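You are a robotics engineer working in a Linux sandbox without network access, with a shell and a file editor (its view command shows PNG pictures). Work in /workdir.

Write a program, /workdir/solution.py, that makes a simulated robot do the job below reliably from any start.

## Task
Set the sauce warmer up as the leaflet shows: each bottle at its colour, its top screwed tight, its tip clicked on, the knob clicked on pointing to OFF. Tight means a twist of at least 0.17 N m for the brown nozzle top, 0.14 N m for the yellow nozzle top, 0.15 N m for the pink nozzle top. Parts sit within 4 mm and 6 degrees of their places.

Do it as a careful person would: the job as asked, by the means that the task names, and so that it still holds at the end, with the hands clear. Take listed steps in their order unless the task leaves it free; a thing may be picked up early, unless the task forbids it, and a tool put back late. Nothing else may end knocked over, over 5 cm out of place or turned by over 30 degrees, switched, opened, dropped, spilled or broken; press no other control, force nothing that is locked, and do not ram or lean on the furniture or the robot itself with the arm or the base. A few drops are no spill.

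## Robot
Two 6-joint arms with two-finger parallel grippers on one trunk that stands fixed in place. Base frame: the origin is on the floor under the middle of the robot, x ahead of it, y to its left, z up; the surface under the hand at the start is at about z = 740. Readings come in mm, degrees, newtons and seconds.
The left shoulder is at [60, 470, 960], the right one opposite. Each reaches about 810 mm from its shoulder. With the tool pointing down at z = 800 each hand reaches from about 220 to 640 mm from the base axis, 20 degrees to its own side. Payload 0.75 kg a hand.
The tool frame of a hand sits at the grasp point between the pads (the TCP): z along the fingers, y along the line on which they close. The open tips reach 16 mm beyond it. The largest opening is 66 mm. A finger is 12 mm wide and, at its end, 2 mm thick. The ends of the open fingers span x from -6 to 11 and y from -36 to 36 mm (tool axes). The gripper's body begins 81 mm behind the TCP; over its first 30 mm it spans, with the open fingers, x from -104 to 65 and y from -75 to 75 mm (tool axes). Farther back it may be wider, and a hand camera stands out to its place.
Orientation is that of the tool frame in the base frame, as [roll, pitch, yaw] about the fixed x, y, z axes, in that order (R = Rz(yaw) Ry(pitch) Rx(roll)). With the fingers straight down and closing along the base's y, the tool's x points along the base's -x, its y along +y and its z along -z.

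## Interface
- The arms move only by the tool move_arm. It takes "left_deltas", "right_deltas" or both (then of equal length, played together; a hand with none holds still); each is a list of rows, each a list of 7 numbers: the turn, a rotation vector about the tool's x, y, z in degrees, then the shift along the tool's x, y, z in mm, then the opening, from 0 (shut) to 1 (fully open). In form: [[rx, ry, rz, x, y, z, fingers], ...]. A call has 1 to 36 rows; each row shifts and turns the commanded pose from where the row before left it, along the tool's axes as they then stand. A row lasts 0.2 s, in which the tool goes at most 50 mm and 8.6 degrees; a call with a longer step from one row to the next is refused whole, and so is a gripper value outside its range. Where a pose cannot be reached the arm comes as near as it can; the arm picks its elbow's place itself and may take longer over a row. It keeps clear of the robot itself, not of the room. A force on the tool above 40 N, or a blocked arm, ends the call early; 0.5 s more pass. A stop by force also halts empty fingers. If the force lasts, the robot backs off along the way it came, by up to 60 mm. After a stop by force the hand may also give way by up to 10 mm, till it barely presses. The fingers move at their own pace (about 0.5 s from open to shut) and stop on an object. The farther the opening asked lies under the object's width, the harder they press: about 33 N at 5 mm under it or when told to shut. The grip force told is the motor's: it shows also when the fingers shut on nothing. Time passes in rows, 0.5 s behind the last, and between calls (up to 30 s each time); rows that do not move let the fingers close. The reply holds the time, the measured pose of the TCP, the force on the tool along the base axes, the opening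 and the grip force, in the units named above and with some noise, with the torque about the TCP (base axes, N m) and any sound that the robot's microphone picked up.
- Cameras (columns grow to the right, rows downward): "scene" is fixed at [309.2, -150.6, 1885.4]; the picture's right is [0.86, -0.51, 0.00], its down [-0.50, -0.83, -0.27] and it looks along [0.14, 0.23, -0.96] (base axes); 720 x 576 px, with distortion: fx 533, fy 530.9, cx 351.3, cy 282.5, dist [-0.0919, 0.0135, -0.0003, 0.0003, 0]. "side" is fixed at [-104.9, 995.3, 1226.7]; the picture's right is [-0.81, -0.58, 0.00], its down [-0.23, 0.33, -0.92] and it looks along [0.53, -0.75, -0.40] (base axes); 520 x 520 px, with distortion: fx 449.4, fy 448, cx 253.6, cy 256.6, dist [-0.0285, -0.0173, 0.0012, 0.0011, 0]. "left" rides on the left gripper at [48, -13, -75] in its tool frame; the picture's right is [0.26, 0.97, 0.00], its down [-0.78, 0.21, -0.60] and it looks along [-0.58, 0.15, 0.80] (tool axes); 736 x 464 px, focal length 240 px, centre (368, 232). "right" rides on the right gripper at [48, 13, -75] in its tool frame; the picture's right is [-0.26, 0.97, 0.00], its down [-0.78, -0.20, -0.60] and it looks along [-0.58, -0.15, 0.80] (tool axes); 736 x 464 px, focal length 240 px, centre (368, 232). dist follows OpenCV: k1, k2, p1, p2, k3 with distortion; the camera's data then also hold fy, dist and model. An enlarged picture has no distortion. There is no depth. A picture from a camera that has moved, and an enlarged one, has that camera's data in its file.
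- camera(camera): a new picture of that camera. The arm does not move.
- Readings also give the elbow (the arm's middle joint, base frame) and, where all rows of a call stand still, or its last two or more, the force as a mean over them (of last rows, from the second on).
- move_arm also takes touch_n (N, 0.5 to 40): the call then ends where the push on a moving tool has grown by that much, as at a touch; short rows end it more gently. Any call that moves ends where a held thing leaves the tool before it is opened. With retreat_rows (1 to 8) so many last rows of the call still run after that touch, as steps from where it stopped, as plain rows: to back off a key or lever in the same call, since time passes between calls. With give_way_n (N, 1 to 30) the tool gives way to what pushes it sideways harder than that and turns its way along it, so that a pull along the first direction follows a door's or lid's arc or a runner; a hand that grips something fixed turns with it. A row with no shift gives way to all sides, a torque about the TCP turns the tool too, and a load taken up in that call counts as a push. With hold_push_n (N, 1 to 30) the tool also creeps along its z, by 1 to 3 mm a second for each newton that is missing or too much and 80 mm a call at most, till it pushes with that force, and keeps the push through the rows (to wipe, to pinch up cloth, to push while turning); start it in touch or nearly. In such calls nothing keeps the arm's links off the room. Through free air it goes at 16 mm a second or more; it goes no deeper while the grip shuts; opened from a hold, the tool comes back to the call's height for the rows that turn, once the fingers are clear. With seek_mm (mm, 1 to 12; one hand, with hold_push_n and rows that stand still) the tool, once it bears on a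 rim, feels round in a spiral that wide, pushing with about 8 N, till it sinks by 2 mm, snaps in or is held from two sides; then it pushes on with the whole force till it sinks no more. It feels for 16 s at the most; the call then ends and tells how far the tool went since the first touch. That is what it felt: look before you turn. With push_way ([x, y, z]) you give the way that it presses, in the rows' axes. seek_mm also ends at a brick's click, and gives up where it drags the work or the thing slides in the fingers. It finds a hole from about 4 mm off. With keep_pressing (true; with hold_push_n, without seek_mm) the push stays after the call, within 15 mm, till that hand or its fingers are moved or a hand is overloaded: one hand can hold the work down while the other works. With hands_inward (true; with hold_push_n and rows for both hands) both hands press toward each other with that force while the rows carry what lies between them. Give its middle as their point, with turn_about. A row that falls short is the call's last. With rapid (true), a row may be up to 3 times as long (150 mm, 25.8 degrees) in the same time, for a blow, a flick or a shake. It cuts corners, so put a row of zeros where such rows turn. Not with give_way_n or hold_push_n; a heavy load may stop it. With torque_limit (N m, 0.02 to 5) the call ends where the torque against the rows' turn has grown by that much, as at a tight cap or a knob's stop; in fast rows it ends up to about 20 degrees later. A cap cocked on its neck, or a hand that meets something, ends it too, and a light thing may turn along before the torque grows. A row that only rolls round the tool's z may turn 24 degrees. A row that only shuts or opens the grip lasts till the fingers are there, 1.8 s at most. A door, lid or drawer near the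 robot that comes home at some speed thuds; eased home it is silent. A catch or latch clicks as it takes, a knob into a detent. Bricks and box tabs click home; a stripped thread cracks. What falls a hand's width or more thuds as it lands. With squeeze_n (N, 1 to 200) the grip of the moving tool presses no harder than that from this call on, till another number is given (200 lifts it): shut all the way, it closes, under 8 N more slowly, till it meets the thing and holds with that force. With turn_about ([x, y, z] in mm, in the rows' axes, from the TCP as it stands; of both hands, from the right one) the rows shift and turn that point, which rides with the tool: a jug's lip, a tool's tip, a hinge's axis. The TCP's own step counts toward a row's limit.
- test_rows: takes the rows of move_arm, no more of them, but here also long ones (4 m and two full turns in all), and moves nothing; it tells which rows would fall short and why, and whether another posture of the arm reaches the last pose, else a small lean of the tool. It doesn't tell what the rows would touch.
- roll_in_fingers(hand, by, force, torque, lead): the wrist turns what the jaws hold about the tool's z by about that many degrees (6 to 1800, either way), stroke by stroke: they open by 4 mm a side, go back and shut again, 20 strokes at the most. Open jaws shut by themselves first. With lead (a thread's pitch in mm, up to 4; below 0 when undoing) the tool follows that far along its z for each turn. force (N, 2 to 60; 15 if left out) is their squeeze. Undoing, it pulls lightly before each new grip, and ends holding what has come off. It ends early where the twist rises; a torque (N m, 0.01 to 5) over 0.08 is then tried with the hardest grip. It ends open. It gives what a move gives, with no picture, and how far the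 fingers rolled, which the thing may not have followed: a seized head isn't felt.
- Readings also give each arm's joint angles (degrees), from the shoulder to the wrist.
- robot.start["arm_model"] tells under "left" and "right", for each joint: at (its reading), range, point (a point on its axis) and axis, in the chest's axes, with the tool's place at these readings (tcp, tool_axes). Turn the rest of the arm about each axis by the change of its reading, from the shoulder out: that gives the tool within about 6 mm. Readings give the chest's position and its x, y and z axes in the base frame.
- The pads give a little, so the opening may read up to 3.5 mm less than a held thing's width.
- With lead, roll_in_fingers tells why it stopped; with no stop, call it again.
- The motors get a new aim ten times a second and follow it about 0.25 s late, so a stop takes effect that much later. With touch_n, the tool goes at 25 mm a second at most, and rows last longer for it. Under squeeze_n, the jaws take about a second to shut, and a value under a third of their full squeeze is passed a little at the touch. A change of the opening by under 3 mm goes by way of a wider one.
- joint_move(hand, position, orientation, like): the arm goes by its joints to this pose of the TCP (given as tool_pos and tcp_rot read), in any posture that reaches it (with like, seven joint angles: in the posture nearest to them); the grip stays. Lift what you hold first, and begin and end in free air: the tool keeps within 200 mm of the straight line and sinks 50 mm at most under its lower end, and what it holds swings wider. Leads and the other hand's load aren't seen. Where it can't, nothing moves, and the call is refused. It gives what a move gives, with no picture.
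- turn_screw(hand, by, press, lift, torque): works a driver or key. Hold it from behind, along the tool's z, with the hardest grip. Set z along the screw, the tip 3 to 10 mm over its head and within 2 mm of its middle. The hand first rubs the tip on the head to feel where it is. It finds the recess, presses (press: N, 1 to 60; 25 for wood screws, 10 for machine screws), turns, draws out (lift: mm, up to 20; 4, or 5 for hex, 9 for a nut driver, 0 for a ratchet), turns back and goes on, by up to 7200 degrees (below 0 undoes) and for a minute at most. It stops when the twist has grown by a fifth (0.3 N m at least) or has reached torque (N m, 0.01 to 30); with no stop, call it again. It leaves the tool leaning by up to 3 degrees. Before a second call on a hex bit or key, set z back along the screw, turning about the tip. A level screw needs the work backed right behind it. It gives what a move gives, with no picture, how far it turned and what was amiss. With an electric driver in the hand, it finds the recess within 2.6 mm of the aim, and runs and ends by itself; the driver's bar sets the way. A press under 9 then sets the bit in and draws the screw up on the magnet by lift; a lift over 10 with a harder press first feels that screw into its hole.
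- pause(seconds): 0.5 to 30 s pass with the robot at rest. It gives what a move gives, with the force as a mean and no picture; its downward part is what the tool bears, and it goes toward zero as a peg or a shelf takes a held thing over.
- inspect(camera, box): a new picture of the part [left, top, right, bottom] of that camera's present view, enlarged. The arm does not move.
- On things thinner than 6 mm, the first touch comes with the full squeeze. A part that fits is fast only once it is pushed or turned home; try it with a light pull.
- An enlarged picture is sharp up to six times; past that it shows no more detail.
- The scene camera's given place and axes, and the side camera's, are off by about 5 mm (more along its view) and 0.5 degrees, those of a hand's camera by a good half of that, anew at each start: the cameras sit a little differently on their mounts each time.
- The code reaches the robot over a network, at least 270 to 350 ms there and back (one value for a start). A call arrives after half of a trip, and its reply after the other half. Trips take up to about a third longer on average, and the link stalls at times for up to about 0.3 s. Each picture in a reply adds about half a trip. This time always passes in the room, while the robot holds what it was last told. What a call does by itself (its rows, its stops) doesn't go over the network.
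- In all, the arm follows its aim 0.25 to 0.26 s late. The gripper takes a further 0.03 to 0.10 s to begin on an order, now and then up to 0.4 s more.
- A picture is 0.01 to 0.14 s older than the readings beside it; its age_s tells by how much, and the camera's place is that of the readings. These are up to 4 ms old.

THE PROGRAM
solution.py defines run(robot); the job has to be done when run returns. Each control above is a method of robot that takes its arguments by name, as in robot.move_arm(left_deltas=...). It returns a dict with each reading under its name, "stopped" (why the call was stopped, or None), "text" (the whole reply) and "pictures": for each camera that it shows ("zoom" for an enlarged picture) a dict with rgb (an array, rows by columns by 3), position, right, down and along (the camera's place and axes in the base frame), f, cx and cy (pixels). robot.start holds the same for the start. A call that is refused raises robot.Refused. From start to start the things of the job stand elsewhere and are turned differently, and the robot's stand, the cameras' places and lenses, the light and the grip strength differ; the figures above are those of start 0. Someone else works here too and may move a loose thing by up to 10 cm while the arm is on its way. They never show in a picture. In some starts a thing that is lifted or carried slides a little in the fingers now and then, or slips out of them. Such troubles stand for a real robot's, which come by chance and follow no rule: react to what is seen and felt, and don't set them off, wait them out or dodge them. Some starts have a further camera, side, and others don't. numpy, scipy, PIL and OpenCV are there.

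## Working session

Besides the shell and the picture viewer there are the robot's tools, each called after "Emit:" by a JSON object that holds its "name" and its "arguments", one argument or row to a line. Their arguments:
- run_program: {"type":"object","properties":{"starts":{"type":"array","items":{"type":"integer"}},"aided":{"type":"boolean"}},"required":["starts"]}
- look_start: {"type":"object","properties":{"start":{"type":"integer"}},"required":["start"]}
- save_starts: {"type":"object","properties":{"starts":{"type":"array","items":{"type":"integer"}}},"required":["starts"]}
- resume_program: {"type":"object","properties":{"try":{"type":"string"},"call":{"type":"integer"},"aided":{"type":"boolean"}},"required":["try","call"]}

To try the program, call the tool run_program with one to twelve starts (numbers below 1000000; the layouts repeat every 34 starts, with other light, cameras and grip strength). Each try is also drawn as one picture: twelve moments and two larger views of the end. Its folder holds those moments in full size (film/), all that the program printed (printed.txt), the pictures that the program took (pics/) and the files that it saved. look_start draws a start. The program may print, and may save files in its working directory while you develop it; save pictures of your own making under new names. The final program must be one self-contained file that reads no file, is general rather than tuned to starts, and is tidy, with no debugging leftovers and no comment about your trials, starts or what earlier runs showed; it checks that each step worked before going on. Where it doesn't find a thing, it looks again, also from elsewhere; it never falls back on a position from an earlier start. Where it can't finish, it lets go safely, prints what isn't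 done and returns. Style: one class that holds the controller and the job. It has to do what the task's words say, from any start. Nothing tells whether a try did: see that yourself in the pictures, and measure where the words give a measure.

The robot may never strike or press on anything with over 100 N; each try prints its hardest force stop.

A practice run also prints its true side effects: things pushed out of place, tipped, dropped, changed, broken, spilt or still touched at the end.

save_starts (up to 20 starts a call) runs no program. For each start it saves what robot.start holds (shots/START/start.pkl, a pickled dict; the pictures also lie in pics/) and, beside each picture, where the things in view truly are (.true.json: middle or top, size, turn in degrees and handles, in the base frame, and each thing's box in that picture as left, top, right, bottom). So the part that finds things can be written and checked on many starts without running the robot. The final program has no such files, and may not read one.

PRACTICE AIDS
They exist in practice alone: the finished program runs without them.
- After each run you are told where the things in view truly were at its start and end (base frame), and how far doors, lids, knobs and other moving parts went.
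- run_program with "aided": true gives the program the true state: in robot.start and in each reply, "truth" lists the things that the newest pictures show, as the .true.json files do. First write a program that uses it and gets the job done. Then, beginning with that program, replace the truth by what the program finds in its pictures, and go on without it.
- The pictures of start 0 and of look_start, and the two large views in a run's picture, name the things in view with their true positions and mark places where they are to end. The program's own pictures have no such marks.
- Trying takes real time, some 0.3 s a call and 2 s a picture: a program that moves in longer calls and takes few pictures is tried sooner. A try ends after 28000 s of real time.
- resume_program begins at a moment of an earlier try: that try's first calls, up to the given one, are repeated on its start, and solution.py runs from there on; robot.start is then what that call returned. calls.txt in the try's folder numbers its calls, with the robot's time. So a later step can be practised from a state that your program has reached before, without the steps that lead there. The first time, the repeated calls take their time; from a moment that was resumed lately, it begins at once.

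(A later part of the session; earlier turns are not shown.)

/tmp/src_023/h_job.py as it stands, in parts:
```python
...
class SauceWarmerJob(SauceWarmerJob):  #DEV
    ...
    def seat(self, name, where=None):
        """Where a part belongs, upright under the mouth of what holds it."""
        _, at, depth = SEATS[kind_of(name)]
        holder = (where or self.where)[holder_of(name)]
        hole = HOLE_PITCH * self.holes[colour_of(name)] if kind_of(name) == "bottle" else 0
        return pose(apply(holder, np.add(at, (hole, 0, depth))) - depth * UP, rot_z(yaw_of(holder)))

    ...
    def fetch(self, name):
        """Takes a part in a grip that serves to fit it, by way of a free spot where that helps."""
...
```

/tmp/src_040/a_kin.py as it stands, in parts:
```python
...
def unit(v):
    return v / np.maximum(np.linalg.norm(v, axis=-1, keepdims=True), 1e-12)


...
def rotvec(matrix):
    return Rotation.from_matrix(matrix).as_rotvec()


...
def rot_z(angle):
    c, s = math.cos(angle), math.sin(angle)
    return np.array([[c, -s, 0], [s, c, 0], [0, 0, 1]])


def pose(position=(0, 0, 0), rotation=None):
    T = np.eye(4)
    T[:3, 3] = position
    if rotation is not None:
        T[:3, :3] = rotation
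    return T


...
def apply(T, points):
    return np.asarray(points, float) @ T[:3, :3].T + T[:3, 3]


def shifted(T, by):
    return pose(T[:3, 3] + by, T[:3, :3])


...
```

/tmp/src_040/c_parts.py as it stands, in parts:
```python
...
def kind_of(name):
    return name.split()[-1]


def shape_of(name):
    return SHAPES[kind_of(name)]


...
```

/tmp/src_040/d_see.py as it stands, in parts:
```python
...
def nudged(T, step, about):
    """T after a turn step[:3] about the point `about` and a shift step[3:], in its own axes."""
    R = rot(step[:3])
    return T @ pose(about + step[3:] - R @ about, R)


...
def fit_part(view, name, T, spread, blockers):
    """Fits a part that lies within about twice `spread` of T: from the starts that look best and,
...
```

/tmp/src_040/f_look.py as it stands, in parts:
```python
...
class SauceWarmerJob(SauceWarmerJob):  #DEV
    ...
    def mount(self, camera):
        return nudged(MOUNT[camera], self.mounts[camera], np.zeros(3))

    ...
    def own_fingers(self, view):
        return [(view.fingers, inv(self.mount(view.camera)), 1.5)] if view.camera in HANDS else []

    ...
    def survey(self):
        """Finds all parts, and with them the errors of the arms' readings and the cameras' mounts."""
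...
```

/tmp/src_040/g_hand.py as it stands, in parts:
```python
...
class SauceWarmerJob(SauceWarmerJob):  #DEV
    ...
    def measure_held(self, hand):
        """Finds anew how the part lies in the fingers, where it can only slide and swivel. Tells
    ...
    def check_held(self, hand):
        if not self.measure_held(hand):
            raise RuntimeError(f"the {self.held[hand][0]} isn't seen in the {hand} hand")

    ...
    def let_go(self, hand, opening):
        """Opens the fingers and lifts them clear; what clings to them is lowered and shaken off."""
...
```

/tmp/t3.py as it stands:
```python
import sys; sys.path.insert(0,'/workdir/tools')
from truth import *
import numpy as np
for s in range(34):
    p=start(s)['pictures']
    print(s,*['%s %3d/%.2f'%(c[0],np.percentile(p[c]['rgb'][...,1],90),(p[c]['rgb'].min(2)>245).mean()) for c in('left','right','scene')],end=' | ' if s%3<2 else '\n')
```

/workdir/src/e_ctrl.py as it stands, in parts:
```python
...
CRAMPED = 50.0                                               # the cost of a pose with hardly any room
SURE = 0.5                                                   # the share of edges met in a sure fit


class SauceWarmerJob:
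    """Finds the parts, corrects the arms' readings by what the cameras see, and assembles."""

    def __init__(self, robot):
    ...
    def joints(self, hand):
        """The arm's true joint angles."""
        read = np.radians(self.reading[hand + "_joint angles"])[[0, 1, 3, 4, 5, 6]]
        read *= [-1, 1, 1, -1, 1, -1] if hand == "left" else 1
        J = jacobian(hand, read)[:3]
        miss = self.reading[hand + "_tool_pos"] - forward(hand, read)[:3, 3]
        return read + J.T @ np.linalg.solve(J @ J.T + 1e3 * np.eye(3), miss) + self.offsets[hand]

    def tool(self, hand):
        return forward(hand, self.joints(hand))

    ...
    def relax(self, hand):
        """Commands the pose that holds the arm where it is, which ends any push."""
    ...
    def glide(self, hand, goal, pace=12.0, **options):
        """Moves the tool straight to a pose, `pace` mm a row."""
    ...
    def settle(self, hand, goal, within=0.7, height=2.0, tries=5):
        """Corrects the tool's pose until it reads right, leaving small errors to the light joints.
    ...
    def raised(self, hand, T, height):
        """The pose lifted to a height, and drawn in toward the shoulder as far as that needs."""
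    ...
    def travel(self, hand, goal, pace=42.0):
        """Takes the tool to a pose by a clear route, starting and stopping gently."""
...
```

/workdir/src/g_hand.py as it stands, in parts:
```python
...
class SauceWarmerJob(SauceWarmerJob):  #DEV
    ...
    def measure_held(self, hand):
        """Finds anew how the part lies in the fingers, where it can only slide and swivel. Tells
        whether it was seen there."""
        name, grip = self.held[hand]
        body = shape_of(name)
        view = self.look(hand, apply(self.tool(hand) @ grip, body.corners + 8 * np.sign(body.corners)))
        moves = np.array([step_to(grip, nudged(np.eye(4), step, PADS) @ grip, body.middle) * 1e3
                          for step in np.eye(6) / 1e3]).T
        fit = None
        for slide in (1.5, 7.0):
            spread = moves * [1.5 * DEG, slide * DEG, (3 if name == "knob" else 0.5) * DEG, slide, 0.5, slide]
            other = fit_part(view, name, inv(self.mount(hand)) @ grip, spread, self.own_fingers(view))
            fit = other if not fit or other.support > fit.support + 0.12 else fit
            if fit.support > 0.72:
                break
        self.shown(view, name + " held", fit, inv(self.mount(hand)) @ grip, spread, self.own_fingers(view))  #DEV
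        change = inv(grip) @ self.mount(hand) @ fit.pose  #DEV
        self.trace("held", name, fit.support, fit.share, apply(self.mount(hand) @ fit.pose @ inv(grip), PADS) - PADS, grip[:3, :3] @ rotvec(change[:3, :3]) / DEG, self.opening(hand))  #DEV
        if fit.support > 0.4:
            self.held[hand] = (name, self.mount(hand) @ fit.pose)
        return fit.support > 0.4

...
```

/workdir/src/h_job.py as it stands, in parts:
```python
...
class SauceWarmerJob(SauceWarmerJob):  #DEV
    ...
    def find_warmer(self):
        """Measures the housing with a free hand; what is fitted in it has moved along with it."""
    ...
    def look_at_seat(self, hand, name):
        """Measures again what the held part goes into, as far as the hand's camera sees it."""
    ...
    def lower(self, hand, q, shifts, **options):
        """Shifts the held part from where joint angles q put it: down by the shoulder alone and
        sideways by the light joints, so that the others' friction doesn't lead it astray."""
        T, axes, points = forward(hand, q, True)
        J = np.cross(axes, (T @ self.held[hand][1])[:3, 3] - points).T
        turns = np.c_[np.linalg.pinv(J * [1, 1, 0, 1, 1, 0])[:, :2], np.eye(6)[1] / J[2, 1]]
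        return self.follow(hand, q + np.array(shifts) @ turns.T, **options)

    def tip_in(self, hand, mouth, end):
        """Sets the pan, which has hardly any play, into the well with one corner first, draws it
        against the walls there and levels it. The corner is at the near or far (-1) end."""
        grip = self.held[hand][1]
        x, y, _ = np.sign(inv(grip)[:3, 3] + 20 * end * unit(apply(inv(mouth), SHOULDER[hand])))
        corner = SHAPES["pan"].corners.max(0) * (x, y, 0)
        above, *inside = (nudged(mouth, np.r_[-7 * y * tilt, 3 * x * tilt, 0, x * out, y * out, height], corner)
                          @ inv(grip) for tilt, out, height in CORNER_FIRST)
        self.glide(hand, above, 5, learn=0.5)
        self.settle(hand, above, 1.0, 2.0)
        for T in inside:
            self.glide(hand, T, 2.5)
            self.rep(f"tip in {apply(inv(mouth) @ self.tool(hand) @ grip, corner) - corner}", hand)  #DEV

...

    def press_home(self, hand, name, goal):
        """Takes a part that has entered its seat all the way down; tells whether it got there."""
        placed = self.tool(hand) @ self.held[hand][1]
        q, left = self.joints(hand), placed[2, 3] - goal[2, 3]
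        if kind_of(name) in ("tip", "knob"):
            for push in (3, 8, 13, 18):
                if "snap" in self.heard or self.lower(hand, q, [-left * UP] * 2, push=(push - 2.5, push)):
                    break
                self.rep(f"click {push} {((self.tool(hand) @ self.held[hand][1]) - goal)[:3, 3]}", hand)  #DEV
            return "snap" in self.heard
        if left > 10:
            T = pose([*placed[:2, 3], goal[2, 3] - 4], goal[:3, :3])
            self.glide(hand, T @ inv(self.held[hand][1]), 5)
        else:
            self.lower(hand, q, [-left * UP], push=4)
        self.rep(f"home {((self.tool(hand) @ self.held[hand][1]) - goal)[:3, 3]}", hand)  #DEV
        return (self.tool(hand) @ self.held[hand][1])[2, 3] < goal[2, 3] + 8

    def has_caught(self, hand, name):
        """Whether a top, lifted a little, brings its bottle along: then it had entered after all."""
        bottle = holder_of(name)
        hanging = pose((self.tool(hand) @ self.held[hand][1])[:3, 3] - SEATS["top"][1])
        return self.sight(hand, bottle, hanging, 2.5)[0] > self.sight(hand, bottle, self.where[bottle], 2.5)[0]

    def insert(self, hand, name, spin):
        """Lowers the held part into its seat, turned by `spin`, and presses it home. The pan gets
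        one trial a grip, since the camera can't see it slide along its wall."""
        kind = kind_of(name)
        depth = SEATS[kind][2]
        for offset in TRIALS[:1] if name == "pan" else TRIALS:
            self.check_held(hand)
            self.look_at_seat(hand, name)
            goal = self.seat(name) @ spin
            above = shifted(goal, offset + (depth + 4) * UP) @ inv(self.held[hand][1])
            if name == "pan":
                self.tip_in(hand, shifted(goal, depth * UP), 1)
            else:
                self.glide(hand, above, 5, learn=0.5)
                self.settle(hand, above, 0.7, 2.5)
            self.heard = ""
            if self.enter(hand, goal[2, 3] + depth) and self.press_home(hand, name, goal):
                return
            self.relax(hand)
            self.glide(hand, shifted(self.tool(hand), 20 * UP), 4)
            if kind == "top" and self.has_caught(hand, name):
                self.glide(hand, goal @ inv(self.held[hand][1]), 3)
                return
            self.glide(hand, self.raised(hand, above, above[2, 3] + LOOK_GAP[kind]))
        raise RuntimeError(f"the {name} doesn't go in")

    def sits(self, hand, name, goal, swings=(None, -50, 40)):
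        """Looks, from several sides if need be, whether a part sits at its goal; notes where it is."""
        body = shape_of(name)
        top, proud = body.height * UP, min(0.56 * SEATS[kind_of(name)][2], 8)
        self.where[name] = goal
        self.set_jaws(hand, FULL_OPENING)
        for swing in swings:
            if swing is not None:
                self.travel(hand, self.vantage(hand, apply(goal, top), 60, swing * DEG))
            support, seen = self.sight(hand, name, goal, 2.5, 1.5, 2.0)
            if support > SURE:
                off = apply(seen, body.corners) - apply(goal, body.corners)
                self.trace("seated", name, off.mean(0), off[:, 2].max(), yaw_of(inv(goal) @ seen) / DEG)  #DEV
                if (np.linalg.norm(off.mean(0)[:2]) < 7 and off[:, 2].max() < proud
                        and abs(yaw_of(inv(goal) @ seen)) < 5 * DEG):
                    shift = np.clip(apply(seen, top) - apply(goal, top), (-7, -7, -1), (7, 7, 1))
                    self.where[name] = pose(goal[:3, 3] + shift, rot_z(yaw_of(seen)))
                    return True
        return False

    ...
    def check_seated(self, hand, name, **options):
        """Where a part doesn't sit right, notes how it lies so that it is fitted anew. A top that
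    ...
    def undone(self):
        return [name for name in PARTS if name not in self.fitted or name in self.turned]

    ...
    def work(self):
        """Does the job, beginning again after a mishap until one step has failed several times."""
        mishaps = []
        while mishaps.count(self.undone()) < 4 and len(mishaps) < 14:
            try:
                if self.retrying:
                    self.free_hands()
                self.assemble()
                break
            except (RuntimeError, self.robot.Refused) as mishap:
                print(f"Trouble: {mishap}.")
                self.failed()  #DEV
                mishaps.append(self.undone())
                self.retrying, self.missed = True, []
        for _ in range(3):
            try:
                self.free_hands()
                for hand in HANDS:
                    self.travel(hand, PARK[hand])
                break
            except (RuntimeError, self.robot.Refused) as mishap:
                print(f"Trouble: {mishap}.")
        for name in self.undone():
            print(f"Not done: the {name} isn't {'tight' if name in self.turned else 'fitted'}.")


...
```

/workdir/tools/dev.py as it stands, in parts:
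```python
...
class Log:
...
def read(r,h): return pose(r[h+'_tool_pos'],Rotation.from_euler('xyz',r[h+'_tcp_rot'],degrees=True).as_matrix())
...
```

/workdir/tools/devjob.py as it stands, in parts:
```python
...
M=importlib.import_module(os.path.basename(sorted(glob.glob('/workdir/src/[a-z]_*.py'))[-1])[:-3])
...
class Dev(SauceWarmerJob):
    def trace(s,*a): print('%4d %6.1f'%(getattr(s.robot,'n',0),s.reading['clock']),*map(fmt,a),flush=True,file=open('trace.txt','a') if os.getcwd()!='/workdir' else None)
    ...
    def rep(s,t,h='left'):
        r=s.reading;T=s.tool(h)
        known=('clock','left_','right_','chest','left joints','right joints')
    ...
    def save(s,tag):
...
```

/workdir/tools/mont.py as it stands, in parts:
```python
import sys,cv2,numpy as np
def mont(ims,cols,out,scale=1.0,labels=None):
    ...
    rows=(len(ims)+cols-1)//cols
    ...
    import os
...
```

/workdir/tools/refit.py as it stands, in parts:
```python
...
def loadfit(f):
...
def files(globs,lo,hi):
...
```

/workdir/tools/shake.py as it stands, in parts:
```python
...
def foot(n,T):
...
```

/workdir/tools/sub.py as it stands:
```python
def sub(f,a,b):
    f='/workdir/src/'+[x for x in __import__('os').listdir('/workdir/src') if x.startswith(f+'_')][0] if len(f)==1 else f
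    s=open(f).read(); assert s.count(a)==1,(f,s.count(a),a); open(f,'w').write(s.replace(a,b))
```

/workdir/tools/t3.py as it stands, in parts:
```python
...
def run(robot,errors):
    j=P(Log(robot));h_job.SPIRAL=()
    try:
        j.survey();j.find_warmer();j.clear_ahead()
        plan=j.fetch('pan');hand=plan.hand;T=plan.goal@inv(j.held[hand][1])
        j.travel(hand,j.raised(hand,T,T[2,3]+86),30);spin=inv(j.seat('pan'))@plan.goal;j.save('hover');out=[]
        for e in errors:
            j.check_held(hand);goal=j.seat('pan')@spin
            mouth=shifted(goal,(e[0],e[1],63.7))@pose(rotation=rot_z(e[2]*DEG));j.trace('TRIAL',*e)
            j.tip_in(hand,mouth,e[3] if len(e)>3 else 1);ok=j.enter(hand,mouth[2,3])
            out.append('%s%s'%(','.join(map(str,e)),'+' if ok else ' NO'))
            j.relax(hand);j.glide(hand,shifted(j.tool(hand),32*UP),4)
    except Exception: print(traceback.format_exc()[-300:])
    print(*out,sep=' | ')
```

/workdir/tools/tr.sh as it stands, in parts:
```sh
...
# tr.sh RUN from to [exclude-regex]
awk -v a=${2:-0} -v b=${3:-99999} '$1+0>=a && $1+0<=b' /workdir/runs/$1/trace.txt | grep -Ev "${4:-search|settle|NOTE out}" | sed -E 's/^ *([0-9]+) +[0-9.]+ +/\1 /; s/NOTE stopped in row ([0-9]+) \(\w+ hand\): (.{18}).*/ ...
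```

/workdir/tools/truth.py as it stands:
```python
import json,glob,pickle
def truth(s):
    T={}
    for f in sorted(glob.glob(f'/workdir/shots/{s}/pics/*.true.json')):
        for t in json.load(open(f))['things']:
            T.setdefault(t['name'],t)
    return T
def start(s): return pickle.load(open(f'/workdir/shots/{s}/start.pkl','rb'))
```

View /workdir/view/m.png

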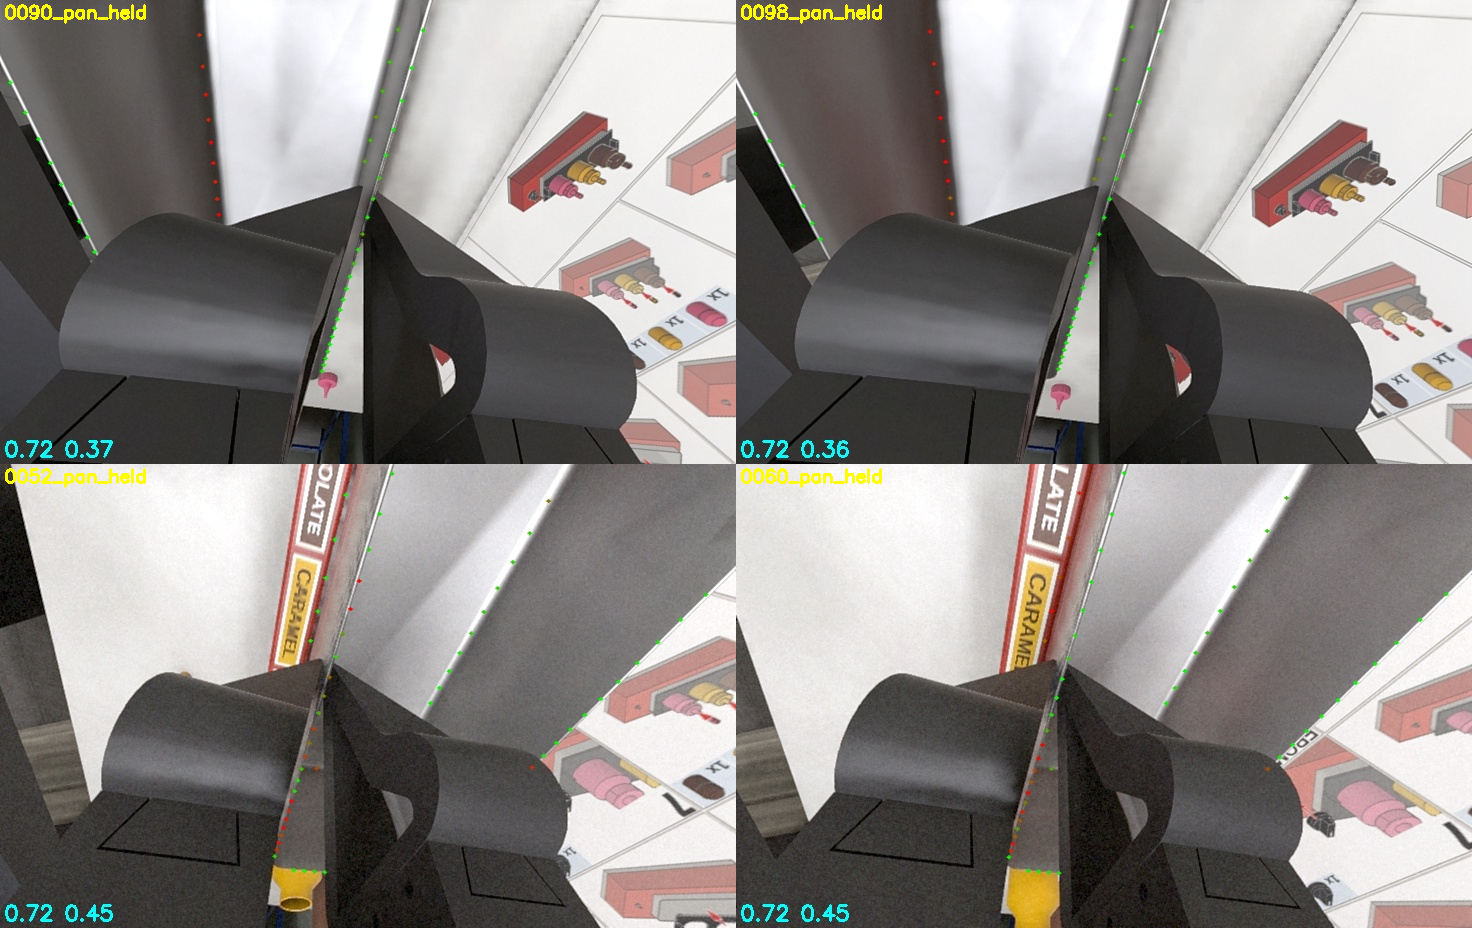

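```bash
cd /workdir && python3 - <<'E'
import sys; sys.path.insert(0,'/workdir/tools')
from sub import sub
sub('h','''        above, *inside = (nudged(mouth, np.r_[-7 * y * tilt, 3 * x * tilt, 0, x * out, y * out, height], corner)
                          @ inv(grip) for tilt, out, height in CORNER_FIRST)
''','''        above, *inside = (nudged(mouth, step * (-y * DEG, x * DEG, 0, x, y, 1), corner) @ inv(grip)
                          for step in CORNER_FIRST)
''')
sub('e','''CORNER_FIRST = ((DEG, -4, 5), (DEG, -4, -7), (DEG, 4, -8), (0, 4, -9))    # tilt, shift out, height
''','''CORNER_FIRST = np.array([(9, 3, 0, -4, -5, 5), (9, 3, 0, -4, -5, -8), (9, 3, 0, 4, -5, -10),
                         (9, 0, 0, 4, -5, -15), (7, 0, 0, 2, 4, -16), (0, 0, 0, 1, 3, -20)])
''')
E
cat > solution.py <<'E'
import sys; sys.path.insert(0,'/workdir/tools')
import t3
def run(robot): t3.run(robot,[(0,0,0),(0,0,0,-1),(2,0,0),(-2,0,0),(0,2,0),(0,-2,0),(0,0,1),(0,0,-1),(0,0,0)])
E
sed -i 's/j.check_held(hand);goal/j.measure_held(hand);goal/' tools/t3.py; grep -A200 "SAVED hover" runs/042_start236/trace.txt | grep "held\|TRIAL" | tail -5
```

```text
 103  222.5 held pan 0.28 0.35 [-0.04 -0.26 -0.28] [2.8 0.5 0.0] 2.60
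 106  227.4 held pan 0.44 0.38 [-0.03 0.24 -0.41] [0.77 0.94 -0.12] 3.10
 106  227.4 TRIAL -2 0 0
 117  247.5 held pan 0.26 0.37 [0.04 -0.26 0.74] [1.6 -0.2 -0.2] 2.60
 120  252.7 held pan 0.29 0.36 [0.02 -0.14 0.31] [0.18 1.06 -0.12] 2.60
```

Emit:
{"name": "run_program", "arguments": {
  "starts": [232,194]
}}

```text
start 232: the program ran to its end; ended at 381 s after 168 calls; force stops 0; side effects: sw pan is still touched; picture: runs/043_start232/film.png
truly, at the start (base frame, mm): warmer housing middle [476.0, 94.0, 788.0], turned -86.0 degrees; water pan middle [582.0, 470.0, 782.0], turned -151.0 degrees; bottle plate middle [305.0, 312.0, 757.0], turned -91.0 degrees; brown squeeze bottle middle [609.0, -362.0, 814.0], turned -172.0 degrees; yellow squeeze bottle middle [490.0, -120.0, 814.0], turned -21.0 degrees; pink squeeze bottle middle [594.0, -173.0, 814.0], turned 156.0 degrees; brown nozzle top middle [373.0, -149.0, 761.0], turned -56.0 degrees; brown tip cap middle [540.0, -377.0, 749.0], turned -117.0 degrees; yellow nozzle top middle [478.0, -199.0, 761.0], turned -106.0 degrees; yellow tip cap middle [328.0, 6.0, 749.0], turned -112.0 degrees; pink nozzle top middle [412.0, -271.0, 761.0], turned -2.0 degrees; pink tip cap middle [600.0, -271.0, 749.0], turned -41.0 degrees; thermostat knob middle [295.0, -88.0, 753.0], turned -77.0 degrees; leaflet middle [692.0, 112.0, 873.0], turned -94.0 degrees
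truly, at the end (base frame, mm): warmer housing middle [477.0, 94.0, 788.0], turned -86.0 degrees; water pan middle [480.0, 125.0, 889.0], turned 94.0 degrees; bottle plate middle [305.0, 312.0, 757.0], turned -91.0 degrees; brown squeeze bottle middle [609.0, -362.0, 814.0], turned -172.0 degrees; yellow squeeze bottle middle [490.0, -120.0, 814.0], turned -21.0 degrees; pink squeeze bottle middle [594.0, -173.0, 814.0], turned 156.0 degrees; brown nozzle top middle [373.0, -149.0, 761.0], turned -56.0 degrees; brown tip cap middle [540.0, -377.0, 749.0], turned -117.0 degrees; yellow nozzle top middle [478.0, -199.0, 761.0], turned -106.0 degrees; yellow tip cap middle [328.0, 6.0, 749.0], turned -112.0 degrees; pink nozzle top middle [412.0, -271.0, 761.0], turned -2.0 degrees; pink tip cap middle [600.0, -271.0, 749.0], turned -41.0 degrees; thermostat knob middle [295.0, -88.0, 753.0], turned -77.0 degrees; leaflet middle [692.0, 112.0, 873.0], turned -94.0 degrees
0,0,0+ | 0,0,0,-1+ | 2,0,0 NO | -2,0,0 NO | 0,2,0 NO | 0,-2,0+ | 0,0,1+ | 0,0,-1+ | 0,0,0 NO

start 194: the program ran to its end; ended at 439 s after 196 calls; force stops 0; side effects: sw pan is still touched; picture: runs/043_start194/film.png
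truly, at the start (base frame, mm): warmer housing middle [416.0, 220.0, 788.0], turned -90.0 degrees; water pan middle [585.0, 565.0, 782.0], turned -47.0 degrees; bottle plate middle [338.0, 517.0, 757.0], turned -54.0 degrees; brown squeeze bottle middle [689.0, -191.0, 814.0], turned -93.0 degrees; yellow squeeze bottle middle [521.0, -1.0, 814.0], turned -61.0 degrees; pink squeeze bottle middle [590.0, -118.0, 814.0], turned -102.0 degrees; brown nozzle top middle [411.0, -46.0, 761.0], turned -147.0 degrees; brown tip cap middle [340.0, -162.0, 749.0], turned 172.0 degrees; yellow nozzle top middle [290.0, -130.0, 761.0], turned 164.0 degrees; yellow tip cap middle [513.0, 88.0, 749.0], turned 35.0 degrees; pink nozzle top middle [512.0, -254.0, 761.0], turned 158.0 degrees; pink tip cap middle [337.0, 19.0, 749.0], turned 139.0 degrees; thermostat knob middle [281.0, -5.0, 753.0], turned 17.0 degrees
truly, at the end (base frame, mm): warmer housing middle [416.0, 220.0, 788.0], turned -90.0 degrees; water pan middle [421.0, 253.0, 889.0], turned -90.0 degrees; bottle plate middle [338.0, 517.0, 757.0], turned -54.0 degrees; brown squeeze bottle middle [689.0, -191.0, 814.0], turned -93.0 degrees; yellow squeeze bottle middle [498.0, 480.0, 814.0], turned -15.0 degrees; pink squeeze bottle middle [590.0, -118.0, 814.0], turned -102.0 degrees; brown nozzle top middle [411.0, -46.0, 761.0], turned -147.0 degrees; brown tip cap middle [340.0, -162.0, 749.0], turned 172.0 degrees; yellow nozzle top middle [290.0, -130.0, 761.0], turned 164.0 degrees; yellow tip cap middle [378.0, 641.0, 749.0], turned 50.0 degrees; pink nozzle top middle [512.0, -254.0, 761.0], turned 158.0 degrees; pink tip cap middle [337.0, 19.0, 749.0], turned 139.0 degrees; thermostat knob middle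 [281.0, -5.0, 753.0], turned 17.0 degrees; leaflet middle [704.0, 161.0, 873.0], turned -90.0 degrees
0,0,0+ | 0,0,0,-1+ | 2,0,0+ | -2,0,0+ | 0,2,0+ | 0,-2,0+ | 0,0,1+ | 0,0,-1+ | 0,0,0+
```

```bash
cd /workdir && for s in 232; do grep -A200 "SAVED hover" runs/043_start$s/trace.txt | grep -v settle | sed -E 's/^ *([0-9]+) +[0-9.]+ +//; s/ Mz .*//; s/tip in //; s/held pan//' | cut -c1-130 | head -50; echo; done;  grep -A200 "SAVED hover" runs/043_start194/trace.txt | grep -B1 sunk | grep -v "^--"| sed -E 's/^ *([0-9]+) +[0-9.]+ +//; s/ <.*//; s/.*\] \[/[/' | paste - -; python3 tools/mont.py view/m.png 2 0.8 runs/042_start236/fits/{0117,0120}_pan_held.jpg
```

```text
SAVED hover
 0.72 0.48 [1.0 -0.8 4.1] [1.7 0.3 -0.4] 2.60
TRIAL 0 0 0
[  2.8   3.7 -11.3] <426.3 119.1 903.6 y91.1 t15.5> F [0.6 -1.3 2.0]
[-0.5  2.5 -9.7] <424.1 123.3 906.3 y90.9 t16.1> F [11.6 -14.4 -4.8]
[ -1.3   2.4 -18.2] <425.1 119.2 891.9 y91.2 t14.1> F [-9.4 7.2 -4.0]
[ -1.8  -0.8 -16.2] <424.0 119.8 894.5 y91.4 t12.9> F [-0.5 0.3 -9.3]
[ -1.9  -2.5 -22.7] <433.8 119.6 887.7 y92.4 t7.8> F [-10.6 8.5 -3.8]
 0.76 0.48 [-0.41 -0.29 0.18] [-0.15 -1.09 -0.18] 2.60
sunk 8.0 off [-0.4 -2.1] <434.7 118.7 898.8 y92.4 t8.8> F [2.6 -2.6 -9.9]
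 0.75 0.48 [-0.07 -0.07 -0.16] [0.15 0.02 0.01] 2.60
TRIAL 0 0 0 -1
[-3.   3.8 -9.2] <426.6 116.4 906.7 y91.5 t12.5> F [2.5 -2.4 3.8]
[  2.6   4.1 -13.2] <427.2 110.5 903.1 y91.5 t12.4> F [-10.7 12.1 -2.5]
[  3.4   6.3 -13.3] <429.0 114.3 897.4 y91.3 t13.8> F [9.7 -10.3 -2.0]
[  3.4  -1.5 -13.4] <423.9 115.0 896.4 y91.5 t12.6> F [10.9 -10.4 -5.8]
[ -0.3  -2.9 -24.3] <434.1 118.3 887.4 y92.3 t6.8> F [-10.6 8.3 -3.6]
 0.83 0.48 [-0.05 0.04 0.23] [-0.13 0.14 -0.00] 2.60
sunk 8.1 off [ 0.2 -1.6] <435.2 117.8 900.9 y92.1 t8.0> F [9.2 -7.4 -6.2]
 0.76 0.48 [-0.14 0.02 -0.00] [0.10 0.08 -0.04] 2.60
TRIAL 2 0 0
[  3.5   4.  -11.3] <428.6 119.1 904.0 y91.0 t15.1> F [1.7 -1.6 3.0]
[  0.3   4.6 -10. ] <427.8 123.4 906.3 y90.6 t15.8> F [12.2 -14.0 -4.7]
[ -0.    3.5 -14.6] <427.1 118.8 896.1 y90.7 t14.0> F [-11.3 8.4 0.1]
[ -0.4  -2.5 -16.9] <424.4 118.8 893.8 y91.2 t12.4> F [-7.8 5.9 -2.4]
[ -0.4  -4.4 -23.4] <434.2 119.0 887.7 y92.4 t7.3> F [-11.4 8.5 -3.6]
 0.75 0.48 [-0.03 -0.07 -0.12] [0.00 -0.20 0.03] 2.60
sunk 2.4 off [ 0.7 -3.1] <435.4 117.8 904.1 y92.3 t9.0> F [12.2 -10.1 -4.5]
 0.76 0.48 [-0.07 0.04 0.19] [-0.01 -0.02 0.02] 2.60
TRIAL -2 0 0
[  2.9   3.6 -11. ] <424.5 119.3 903.9 y91.2 t14.7> F [1.8 -1.7 2.4]
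[-0.2  3.1 -9.5] <422.6 123.9 907.0 y90.8 t15.6> F [11.4 -14.7 -4.1]
[ -0.7   2.8 -17.4] <423.4 119.6 893.5 y91.2 t13.8> F [-8.3 6.4 -2.3]
[ -1.    0.8 -17.4] <423.6 119.6 893.4 y91.4 t12.5> F [-5.0 5.3 -3.4]
[ -0.6  -0.7 -22.5] <433.4 119.9 889.2 y92.3 t7.4> F [-8.6 7.2 -2.1]
 0.84 0.48 [-0.14 -0.45 -0.10] [-0.23 -0.73 -0.08] 2.60
sunk 1.9 off [ 0.1 -3.1] <434.6 119.0 902.9 y91.8 t8.9> F [9.8 -9.0 -5.7]
 0.73 0.48 [0.07 -0.06 0.09] [0.01 -0.04 0.05] 2.60
TRIAL 0 2 0
[  4.1   4.1 -11.2] <426.9 120.4 904.2 y91.2 t14.5> F [1.7 -1.5 3.3]
[ 1.2  3.7 -9.2] <425.2 124.6 907.4 y90.7 t15.0> F [12.1 -14.7 -4.2]
[  2.2   2.6 -14.9] <424.2 118.8 896.2 y90.7 t13.5> F [-9.8 5.9 -0.4]
[  1.8  -1.5 -17.1] <423.7 119.2 894.5 y91.4 t12.1> F [-5.2 4.3 -3.3]
[  1.6  -3.2 -21.3] <433.7 119.3 890.2 y92.3 t6.5> F [-9.2 6.1 -3.0]
 0.85 0.48 [0.10 -0.03 -0.03] [-0.04 -0.06 0.01] 2.60
sunk 3.3 off [-0.2 -2.8] <434.9 117.9 903.6 y92.0 t8.0> F [10.6 -9.2 -5.8]
 0.73 0.48 [0.08 0.02 0.09] [0.06 0.01 0.01] 2.60
TRIAL 0 -2 0
[ 4.6  4.4 -9.7] <427.5 116.1 906.1 y91.4 t14.7> F [1.7 -0.9 5.9]
[-3.6  4.4 -9.4] <427.2 124.5 906.7 y91.5 t14.7> F [12.0 -12.1 -4.2]

[0.05 0.32 -0.06] 2.60	sunk 6.1 off [1.4 1. ]
[-0.00 0.06 -0.05] 2.60	sunk 6.3 off [ 0.7 -1.2]
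[0.44 0.32 0.04] 2.60	sunk 6.6 off [ 2.  -0.8]
[-0.18 0.40 -0.00] 2.60	sunk 4.9 off [1.7 0.6]
[-0.08 0.39 -0.09] 2.60	sunk 5.2 off [1.8 1.7]
[0.19 0.40 -0.13] 2.60	sunk 6.6 off [ 2.  -1.1]
[0.34 0.15 0.31] 2.60	sunk 4.6 off [ 1.9 -0.4]
[0.10 0.30 -0.22] 2.60	sunk 6.6 off [1.4 0.1]
[0.01 0.31 -0.00] 2.60	sunk 4.7 off [2.1 0.6]
```

View /workdir/view/m.png

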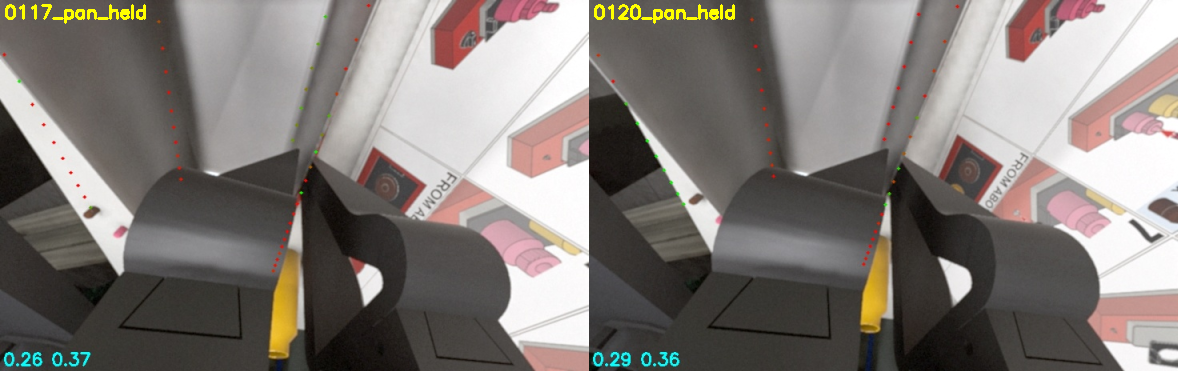

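```bash
cd /workdir && cat tools/refit.py; grep -n -A22 "^def fit_part" src/d_see.py; grep -n -A45 "^def fit_edges" src/d_see.py; grep -n -A10 "^def scattered" src/d_see.py
```

```text
"""refit.py MAXSUPPORT RUNGLOB... : runs fit_part again on saved fits"""
import sys; sys.path.insert(0,'/workdir/tools')
from devjob import *
def loadfit(f):
    d=pickle.load(open(f,'rb'));v=SimpleNamespace(**d['view'],layers={})
    v.image=cv2.imdecode(d['png'],1).astype(np.float32)/np.float32(d['white'])
    v.free=free_mask(v,d['blockers'][:1]);d['v']=v;return d
def files(globs,lo,hi):
    for g in globs:
        for f in sorted(glob.glob(f'/workdir/runs/{g}/fits/*.pkl')):
            if lo<pickle.load(open(f,'rb'))['support']<hi: yield f
if __name__=='__main__':
    j=Dev.__new__(Dev);j.robot=SimpleNamespace(n=0)
    for f in files(sys.argv[2:],0.1,float(sys.argv[1])):
        d=loadfit(f);n=d['name'].replace(' held','');t=time.time()
        fit=fit_part(d['v'],n,d['T0'],d['spread'],d['blockers'])
        j.white={d['v'].camera:d['white']};j.eye=lambda v:d['eye'];j.robot.n+=1;j.shown(d['v'],n,fit)
        print(j.robot.n,f[14:-4].replace('/fits',''),'%.2f -> %.2f'%(d['support'],fit.support),fmt((d['eye']@fit.pose-d['eye']@d['pose'])[:3,3]),'%.1fs'%(time.time()-t))
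268:def fit_part(view, name, T, spread, blockers):
269-    """Fits a part that lies within about twice `spread` of T: from the starts that look best and,
270-    as long as that helps a poor fit, from all round it."""
271-    def merit(fit):
272-        return fit.support - 0.01 * np.sum(np.linalg.solve(spread, step_to(T, fit.pose, body.middle)) ** 2)
273-
274-    body = shape_of(name)
275-    poses = scattered(body, T, spread, 2001)
276-    step = np.abs(spread[3:]).max() / 3
277-    starts = np.argsort(-rate(view, name, poses, step, blockers)[0])[[0, 1, 3, 8]]
278-    best = max((fit_edges(view, body, poses[k], spread, 1 + step, blockers, T) for k in (1000, *starts)),
279-               key=merit)
280-    for radius in (1.5, 3.0, 1.5):
281-        if 0 < best.support < 0.72:
282-            best = max([best] + [fit_edges(view, body, best.pose @ pose(shift), spread, 1, blockers, T)
283-                                 for shift in level(circle(radius, 8), 0)], key=merit)
284-    return best
285-
286-
287-def pointing(view, T):
288-    """The knob's pose, turned round if its white mark lies on the other half of the bar."""
289-    mark = grid((-0.6, 0.6), (5, 7, 9, 11), (26,))
290-    ahead, behind = (sample(view.image, project(view, apply(T, mark * [1, s, 1]))[None]).mean()
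99:def fit_edges(view, body, T, spread, reach, blockers=(), prior=None):
100-    """Fits the body's pose in the camera's frame to the picture's edges, starting from T.
101-    spread: six likely steps away from prior, as columns; reach: how far to look (mm).
102-    Gives the pose, what the picture tells of it (information matrix) and the share of edges met."""
103-    prior, stiffness = T if prior is None else prior, np.linalg.inv(spread @ spread.T)
104-    scale = view.f / max(apply(T, body.middle)[2], 40.0)
105-    stride = float(np.clip(scale / 6, 1, 2))
106-    fine = max(0.7, 0.17 * scale)
107-    result = SimpleNamespace(pose=T, information=np.zeros((6, 6)), support=0.0, share=0.0)
108-    for width in np.geomspace(max(reach * scale / 2, 2 * fine), fine, 4):
109-        seen = visible_edges(view, body, T, blockers)
110-        if len(seen.points) < 12:
111-            return result
112-        places, strengths = edge_peaks(view, seen, 2.5 * width + 2, stride)
113-        rows = np.arange(len(places))
114-        for _ in range(4):
115-            def offsets(step):
116-                pixels = project(view, apply(nudged(T, step, body.middle), seen.points))
117-                return np.sum((pixels - seen.pixels) * seen.normals, axis=1)
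118-            now = offsets(np.zeros(6))
119-            J = np.stack([(offsets(step) - now) * 1e4 for step in np.eye(6) * 1e-4], axis=1)
120-            likely = strengths * np.exp(-0.5 * ((places - now[:, None]) / width) ** 2)
121-            best = likely.argmax(1)
122-            weights = likely[rows, best] * seen.lengths
123-            information = J.T @ (J * weights[:, None]) / (2 * width) ** 2
124-            pull = J.T @ (weights * (places[rows, best] - now)) / (2 * width) ** 2
125-            pull += stiffness @ step_to(T, prior, body.middle)
126-            T = nudged(T, np.linalg.solve(information + stiffness, pull), body.middle)
127-    return SimpleNamespace(pose=T, information=information, support=weights.sum() / seen.lengths.sum(),
128-                           seen=seen, weights=weights / seen.lengths, found=seen.pixels + seen.normals * places[rows, best][:, None],  #DEV
129-                           share=seen.share)
130-
131-
132-def edge_field(image, blur):
133-    """For each pixel the direction of the edges near it, as the cosine and sine of twice the angle;
134-    a clean edge gives about 1."""
135-    smooth = cv2.GaussianBlur(image, (0, 0), 0.7)
136-    slopes = []
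137-    for dx in (1, 0):
138-        relative = cv2.Sobel(smooth, cv2.CV_32F, dx, 1 - dx, scale=0.25) / (smooth + 25)
139-        shade = relative.mean(2, keepdims=True)
140-        slopes.append(0.58 * shade + 1.7 * (relative - shade))
141-    gx, gy = slopes
142-    field = np.dstack([np.sum(gx * gx - gy * gy, axis=2), np.sum(2 * gx * gy, axis=2)])
143-    size = np.linalg.norm(field, axis=2)
144-    field /= (cv2.dilate(size, np.ones((3, 3))) + 0.06 ** 2)[..., None]
259:def scattered(body, T, spread, count):
260-    """Poses strewn round T by about `spread` (six steps as columns), with T itself in the middle."""
261-    steps = np.random.default_rng(0).normal(size=(count, 6)) @ spread.T
262-    steps[count // 2] = 0
263-    poses = turns(steps[:, :3])
264-    poses[:, :3, 3] = body.middle + steps[:, 3:] - poses[:, :3, :3] @ body.middle
265-    return T @ poses
266-
267-
268-def fit_part(view, name, T, spread, blockers):
269-    """Fits a part that lies within about twice `spread` of T: from the starts that look best and,
```

```bash
cd /workdir && cat > /tmp/sw.py <<'E'
import sys; sys.path.insert(0,'/workdir/tools')
from refit import *
for f in files(sys.argv[1:],0.0,0.5):
    d=loadfit(f)
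    if 'held' not in d['name']: continue
    n=d['name'].replace(' held','');v=d['v'];M=inv(d['blockers'][0][1]);grip=M@d['T0'];out=[]
    for sw in (0,-12,12,-24,24):
        g=nudged(np.eye(4),np.r_[0,sw*DEG,0,0,0,0],PADS)@grip
        fit=fit_part(v,n,inv(M)@g,d['spread'],d['blockers'])
        D=M@fit.pose@inv(grip)
        out.append((fit.support,sw,apply(D,PADS)-PADS,rotvec(D[:3,:3])/DEG))
    b=max(out,key=lambda o:o[0])
    print(f[14:-4].replace('/fits',''),'%.2f'%d['support'],'%.2f'%out[0][0],'best',*map(fmt,b))
E
python3 /tmp/sw.py '042_start236' '040_*' '041_*' '036_*' | head -50
```

```text
042_start236/0103_pan_held 0.28 0.25 best 0.45 24 [-0.45 -0.14 -0.80] [-0.7 13.8 0.0]
042_start236/0106_pan_held 0.44 0.43 best 0.47 12 [0.9 -0.2 3.0] [-0.7 14.1 -0.2]
042_start236/0117_pan_held 0.26 0.38 best 0.53 24 [1.1 -0.7 5.1] [1.3 13.4 -0.7]
042_start236/0120_pan_held 0.29 0.41 best 0.51 24 [1.6 -0.2 4.9] [1.9 13.8 -0.4]
040_start229/0050_pan_held 0.50 0.51 best 0.51 0 [-0.8 0.2 -3.2] [-3.2 -1.8 0.3]
040_start229/0052_pan_held 0.48 0.52 best 0.59 -12 [-0.5 -0.1 -2.8] [1.6 -1.4 -0.4]
040_start229/0058_pan_held 0.47 0.46 best 0.51 12 [-0.7 -0.2 -3.7] [-1.18 0.33 -0.16]
036_start191/0053_pan_held 0.49 0.51 best 0.52 12 [-0.0 -0.1 2.9] [0.21 -0.28 -0.01]
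036_start193/0128_pan_held 0.44 0.47 best 0.48 -12 [-0.8 0.6 8.7] [-0.32 -0.21 0.04]
036_start193/0139_pan_held 0.46 0.43 best 0.47 12 [3.2 -0.6 -1.7] [-0.46 0.40 -0.38]
036_start193/0143_pan_held 0.43 0.42 best 0.54 12 [3.9 0.8 14.1] [-1.5 13.4 0.1]
036_start193/0145_pan_held 0.40 0.43 best 0.43 24 [4.7 0.0 4.0] [-1.4 14.1 -0.0]
036_start193/0150_pan_held 0.25 0.27 best 0.42 24 [2.8 0.1 1.7] [-1.0 20.3 0.3]
036_start193/0152_pan_held 0.25 0.29 best 0.47 12 [2.3 0.4 1.7] [-1.0 20.4 0.6]
036_start194/0119_pan_held 0.50 0.61 best 0.62 -12 [0.1 0.2 9.7] [-0.22 -0.32 -0.01]
```

```bash
cd /workdir && python3 - <<'E'
import sys; sys.path.insert(0,'/workdir/tools')
from sub import sub
sub('g','''        fit = None
        for slide in (1.5, 7.0):
            spread = moves * [1.5 * DEG, slide * DEG, (3 if name == "knob" else 0.5) * DEG, slide, 0.5, slide]
            other = fit_part(view, name, inv(self.mount(hand)) @ grip, spread, self.own_fingers(view))
            fit = other if not fit or other.support > fit.support + 0.12 else fit
            if fit.support > 0.72:
                break
''','''        fit, bar = None, -1.0
        for slide, swivel in ((1.5, 0), (7, 0), (7, 18), (7, -18)):
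            spread = moves * [1.5 * DEG, slide * DEG, (3 if name == "knob" else 0.5) * DEG, slide, 0.5, slide]
            near = nudged(inv(self.mount(hand)), np.eye(6)[1] * swivel * DEG, PADS) @ grip
            other = fit_part(view, name, near, spread, self.own_fingers(view))
            if other.support > bar:
                fit, bar = other, other.support + (0.12 if fit is None else 0.05)
            if fit.support > (0.72 if slide < 7 else 0.55):
                break
''')
s=open('/workdir/src/h_job.py').read()
a=s.index('    def tip_in(');b=s.index('    def press_home(')
s=s[:a]+'''    def foot_height(self, hand):
        """The height of the highest point of the held part's foot."""
        name, grip = self.held[hand]
        return apply(self.tool(hand) @ grip, shape_of(name).corners * [1, 1, 0])[:, 2].max()

    def tip_in(self, hand, mouth, end):
        """Sets the pan, which has hardly any play, into the well with a corner of its near (1) or far
        (-1) end first, draws it against the two walls there and levels it. Tells whether it is in."""
        grip = self.held[hand][1]
        x, y, _ = np.sign(inv(grip)[:3, 3] + 20 * end * unit(apply(inv(mouth), SHOULDER[hand])))
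        corner = SHAPES["pan"].corners.max(0) * (x, y, 0)
        above, *inside = (nudged(mouth, step * (-y * DEG, x * DEG, 0, x, y, 1), corner) @ inv(grip)
                          for step in CORNER_FIRST)
        self.glide(hand, above, 5, learn=0.5)
        self.settle(hand, above, 1.0, 2.0)
        for T in inside:
            self.glide(hand, T, 2.5)
            self.rep(f"tip in {apply(inv(mouth) @ self.tool(hand) @ grip, corner) - corner}", hand)  #DEV
        return self.measure_held(hand) and self.foot_height(hand) < mouth[2, 3] - 6

    def circle_in(self, hand, mouth):
        """Sets the held part on a mouth and circles on the rim until it sinks. Tells whether it did."""
        above = shifted(mouth, 4 * UP) @ inv(self.held[hand][1])
        self.glide(hand, above, 5, learn=0.5)
        self.settle(hand, above, 0.7, 2.5)
        q, start = self.joints(hand), self.foot_height(hand)
        self.ways[hand][:] = 0
        self.heard = ""
        stopped = self.lower(hand, q, np.outer(np.arange(1, 6) / 5, (mouth[2, 3] - 7 - start) * UP))
        for circles in (*SPIRAL, None):
            self.measure_held(hand)
            self.rep(f"sunk {mouth[2, 3] - self.foot_height(hand):.1f} off {((self.tool(hand) @ self.held[hand][1]) - self.seat(self.held[hand][0]))[:2, 3]}", hand)  #DEV
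            if self.foot_height(hand) < mouth[2, 3] - 3.8 or "snap" in self.heard:
                return True
            if stopped or circles is None:
                return False
            stopped = self.lower(hand, q, circles + (self.foot_height(hand) - 6 - start) * UP, rest=0)

'''+s[b:]
a=s.index('    def insert(');b=s.index('    def sits(')
s=s[:a]+'''    def insert(self, hand, name, spin):
        """Lowers the held part into its seat, turned by `spin`, and presses it home."""
        kind = kind_of(name)
        for trial in range(2 if name == "pan" else len(TRIALS)):
            self.check_held(hand)
            self.look_at_seat(hand, name)
            goal = self.seat(name) @ spin
            mouth = shifted(goal, SEATS[kind][2] * UP)
            if name == "pan":
                entered = self.tip_in(hand, mouth, (-1) ** trial)
                self.trace("tipped", entered, mouth[2, 3] - self.foot_height(hand))  #DEV
            else:
                entered = self.circle_in(hand, shifted(mouth, TRIALS[trial]))
            if entered and self.press_home(hand, name, goal):
                return
            self.relax(hand)
            self.glide(hand, shifted(self.tool(hand), 20 * UP), 4)
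            if kind == "top" and self.has_caught(hand, name):
                self.glide(hand, goal @ inv(self.held[hand][1]), 3)
                return
            T = mouth @ inv(self.held[hand][1])
            self.glide(hand, self.raised(hand, T, T[2, 3] + 4 + LOOK_GAP[kind]))
        raise RuntimeError(f"the {name} doesn't go in")

'''+s[b:]
s=s.replace('mishaps.count(self.undone()) < 4 and len(mishaps) < 14','mishaps.count(self.undone()) < 6 and len(mishaps) < 20')
open('/workdir/src/h_job.py','w').write(s)
sub('e','''CORNER_FIRST = np.array([(9, 3, 0, -4, -5, 5), (9, 3, 0, -4, -5, -8), (9, 3, 0, 4, -5, -10),
                         (9, 0, 0, 4, -5, -15), (7, 0, 0, 2, 4, -16), (0, 0, 0, 1, 3, -20)])
''','')
sub('e','''SURE = 0.5                                                   # the share of edges met in a sure fit
''','''SURE = 0.5                                                   # the share of edges met in a sure fit

# The pan's way into the well: turns (degrees) that dip one corner, and shifts toward that corner.
CORNER_FIRST = np.array([(9, 3, 0, -4, -5, 5), (9, 3, 0, -4, -5, -8), (9, 3, 0, 4, -5, -10),
                         (9, 0, 0, 4, -5, -15), (7, 0, 0, 2, 4, -16), (0, 0, 0, 1, 3, -20)])
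''')
E
cat > tools/t3.py <<'E'
import sys; sys.path.insert(0,'/workdir/tools')
from devjob import *
import traceback,h_job
def run(robot,errors):
    j=Dev(Log(robot));out=[]
    try:
        j.survey();j.find_warmer()
        plan=j.fetch('pan');hand=plan.hand;T=plan.goal@inv(j.held[hand][1])
        j.travel(hand,j.raised(hand,T,T[2,3]+86),30);spin=inv(j.seat('pan'))@plan.goal;j.save('hover')
        for e in errors:
            j.measure_held(hand);goal=j.seat('pan')@spin
            mouth=shifted(goal,(e[0],e[1],63.7))@pose(rotation=rot_z(e[2]*DEG));j.trace('TRIAL',*e)
            ok=j.tip_in(hand,mouth,e[3] if len(e)>3 else 1)
            out.append('%s:%.0f%s'%(','.join(map(str,e)),mouth[2,3]-j.foot_height(hand),'' if ok else ' NO'))
            j.relax(hand);j.glide(hand,shifted(j.tool(hand),20*UP),4);T=mouth@inv(j.held[hand][1]);j.glide(hand,j.raised(hand,T,T[2,3]+26))
        j.insert(hand,'pan',spin);j.fitted.append('pan');j.relax(hand);j.let_go(hand,18);j.check_seated(hand,'pan');out.append('SEATED')
    except Exception: print(traceback.format_exc()[-100:])
    print(*out,sep=' | ')
E
cat > solution.py <<'E'
import sys; sys.path.insert(0,'/workdir/tools')
import t3
def run(robot): t3.run(robot,[(0,0,0),(0,0,0,-1),(3,0,0),(-3,0,0),(0,3,0),(0,-3,0),(0,0,1),(0,0,-1),(0,-6,0),(0,-6,0,-1)])
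E
```

```text
(no output)
```

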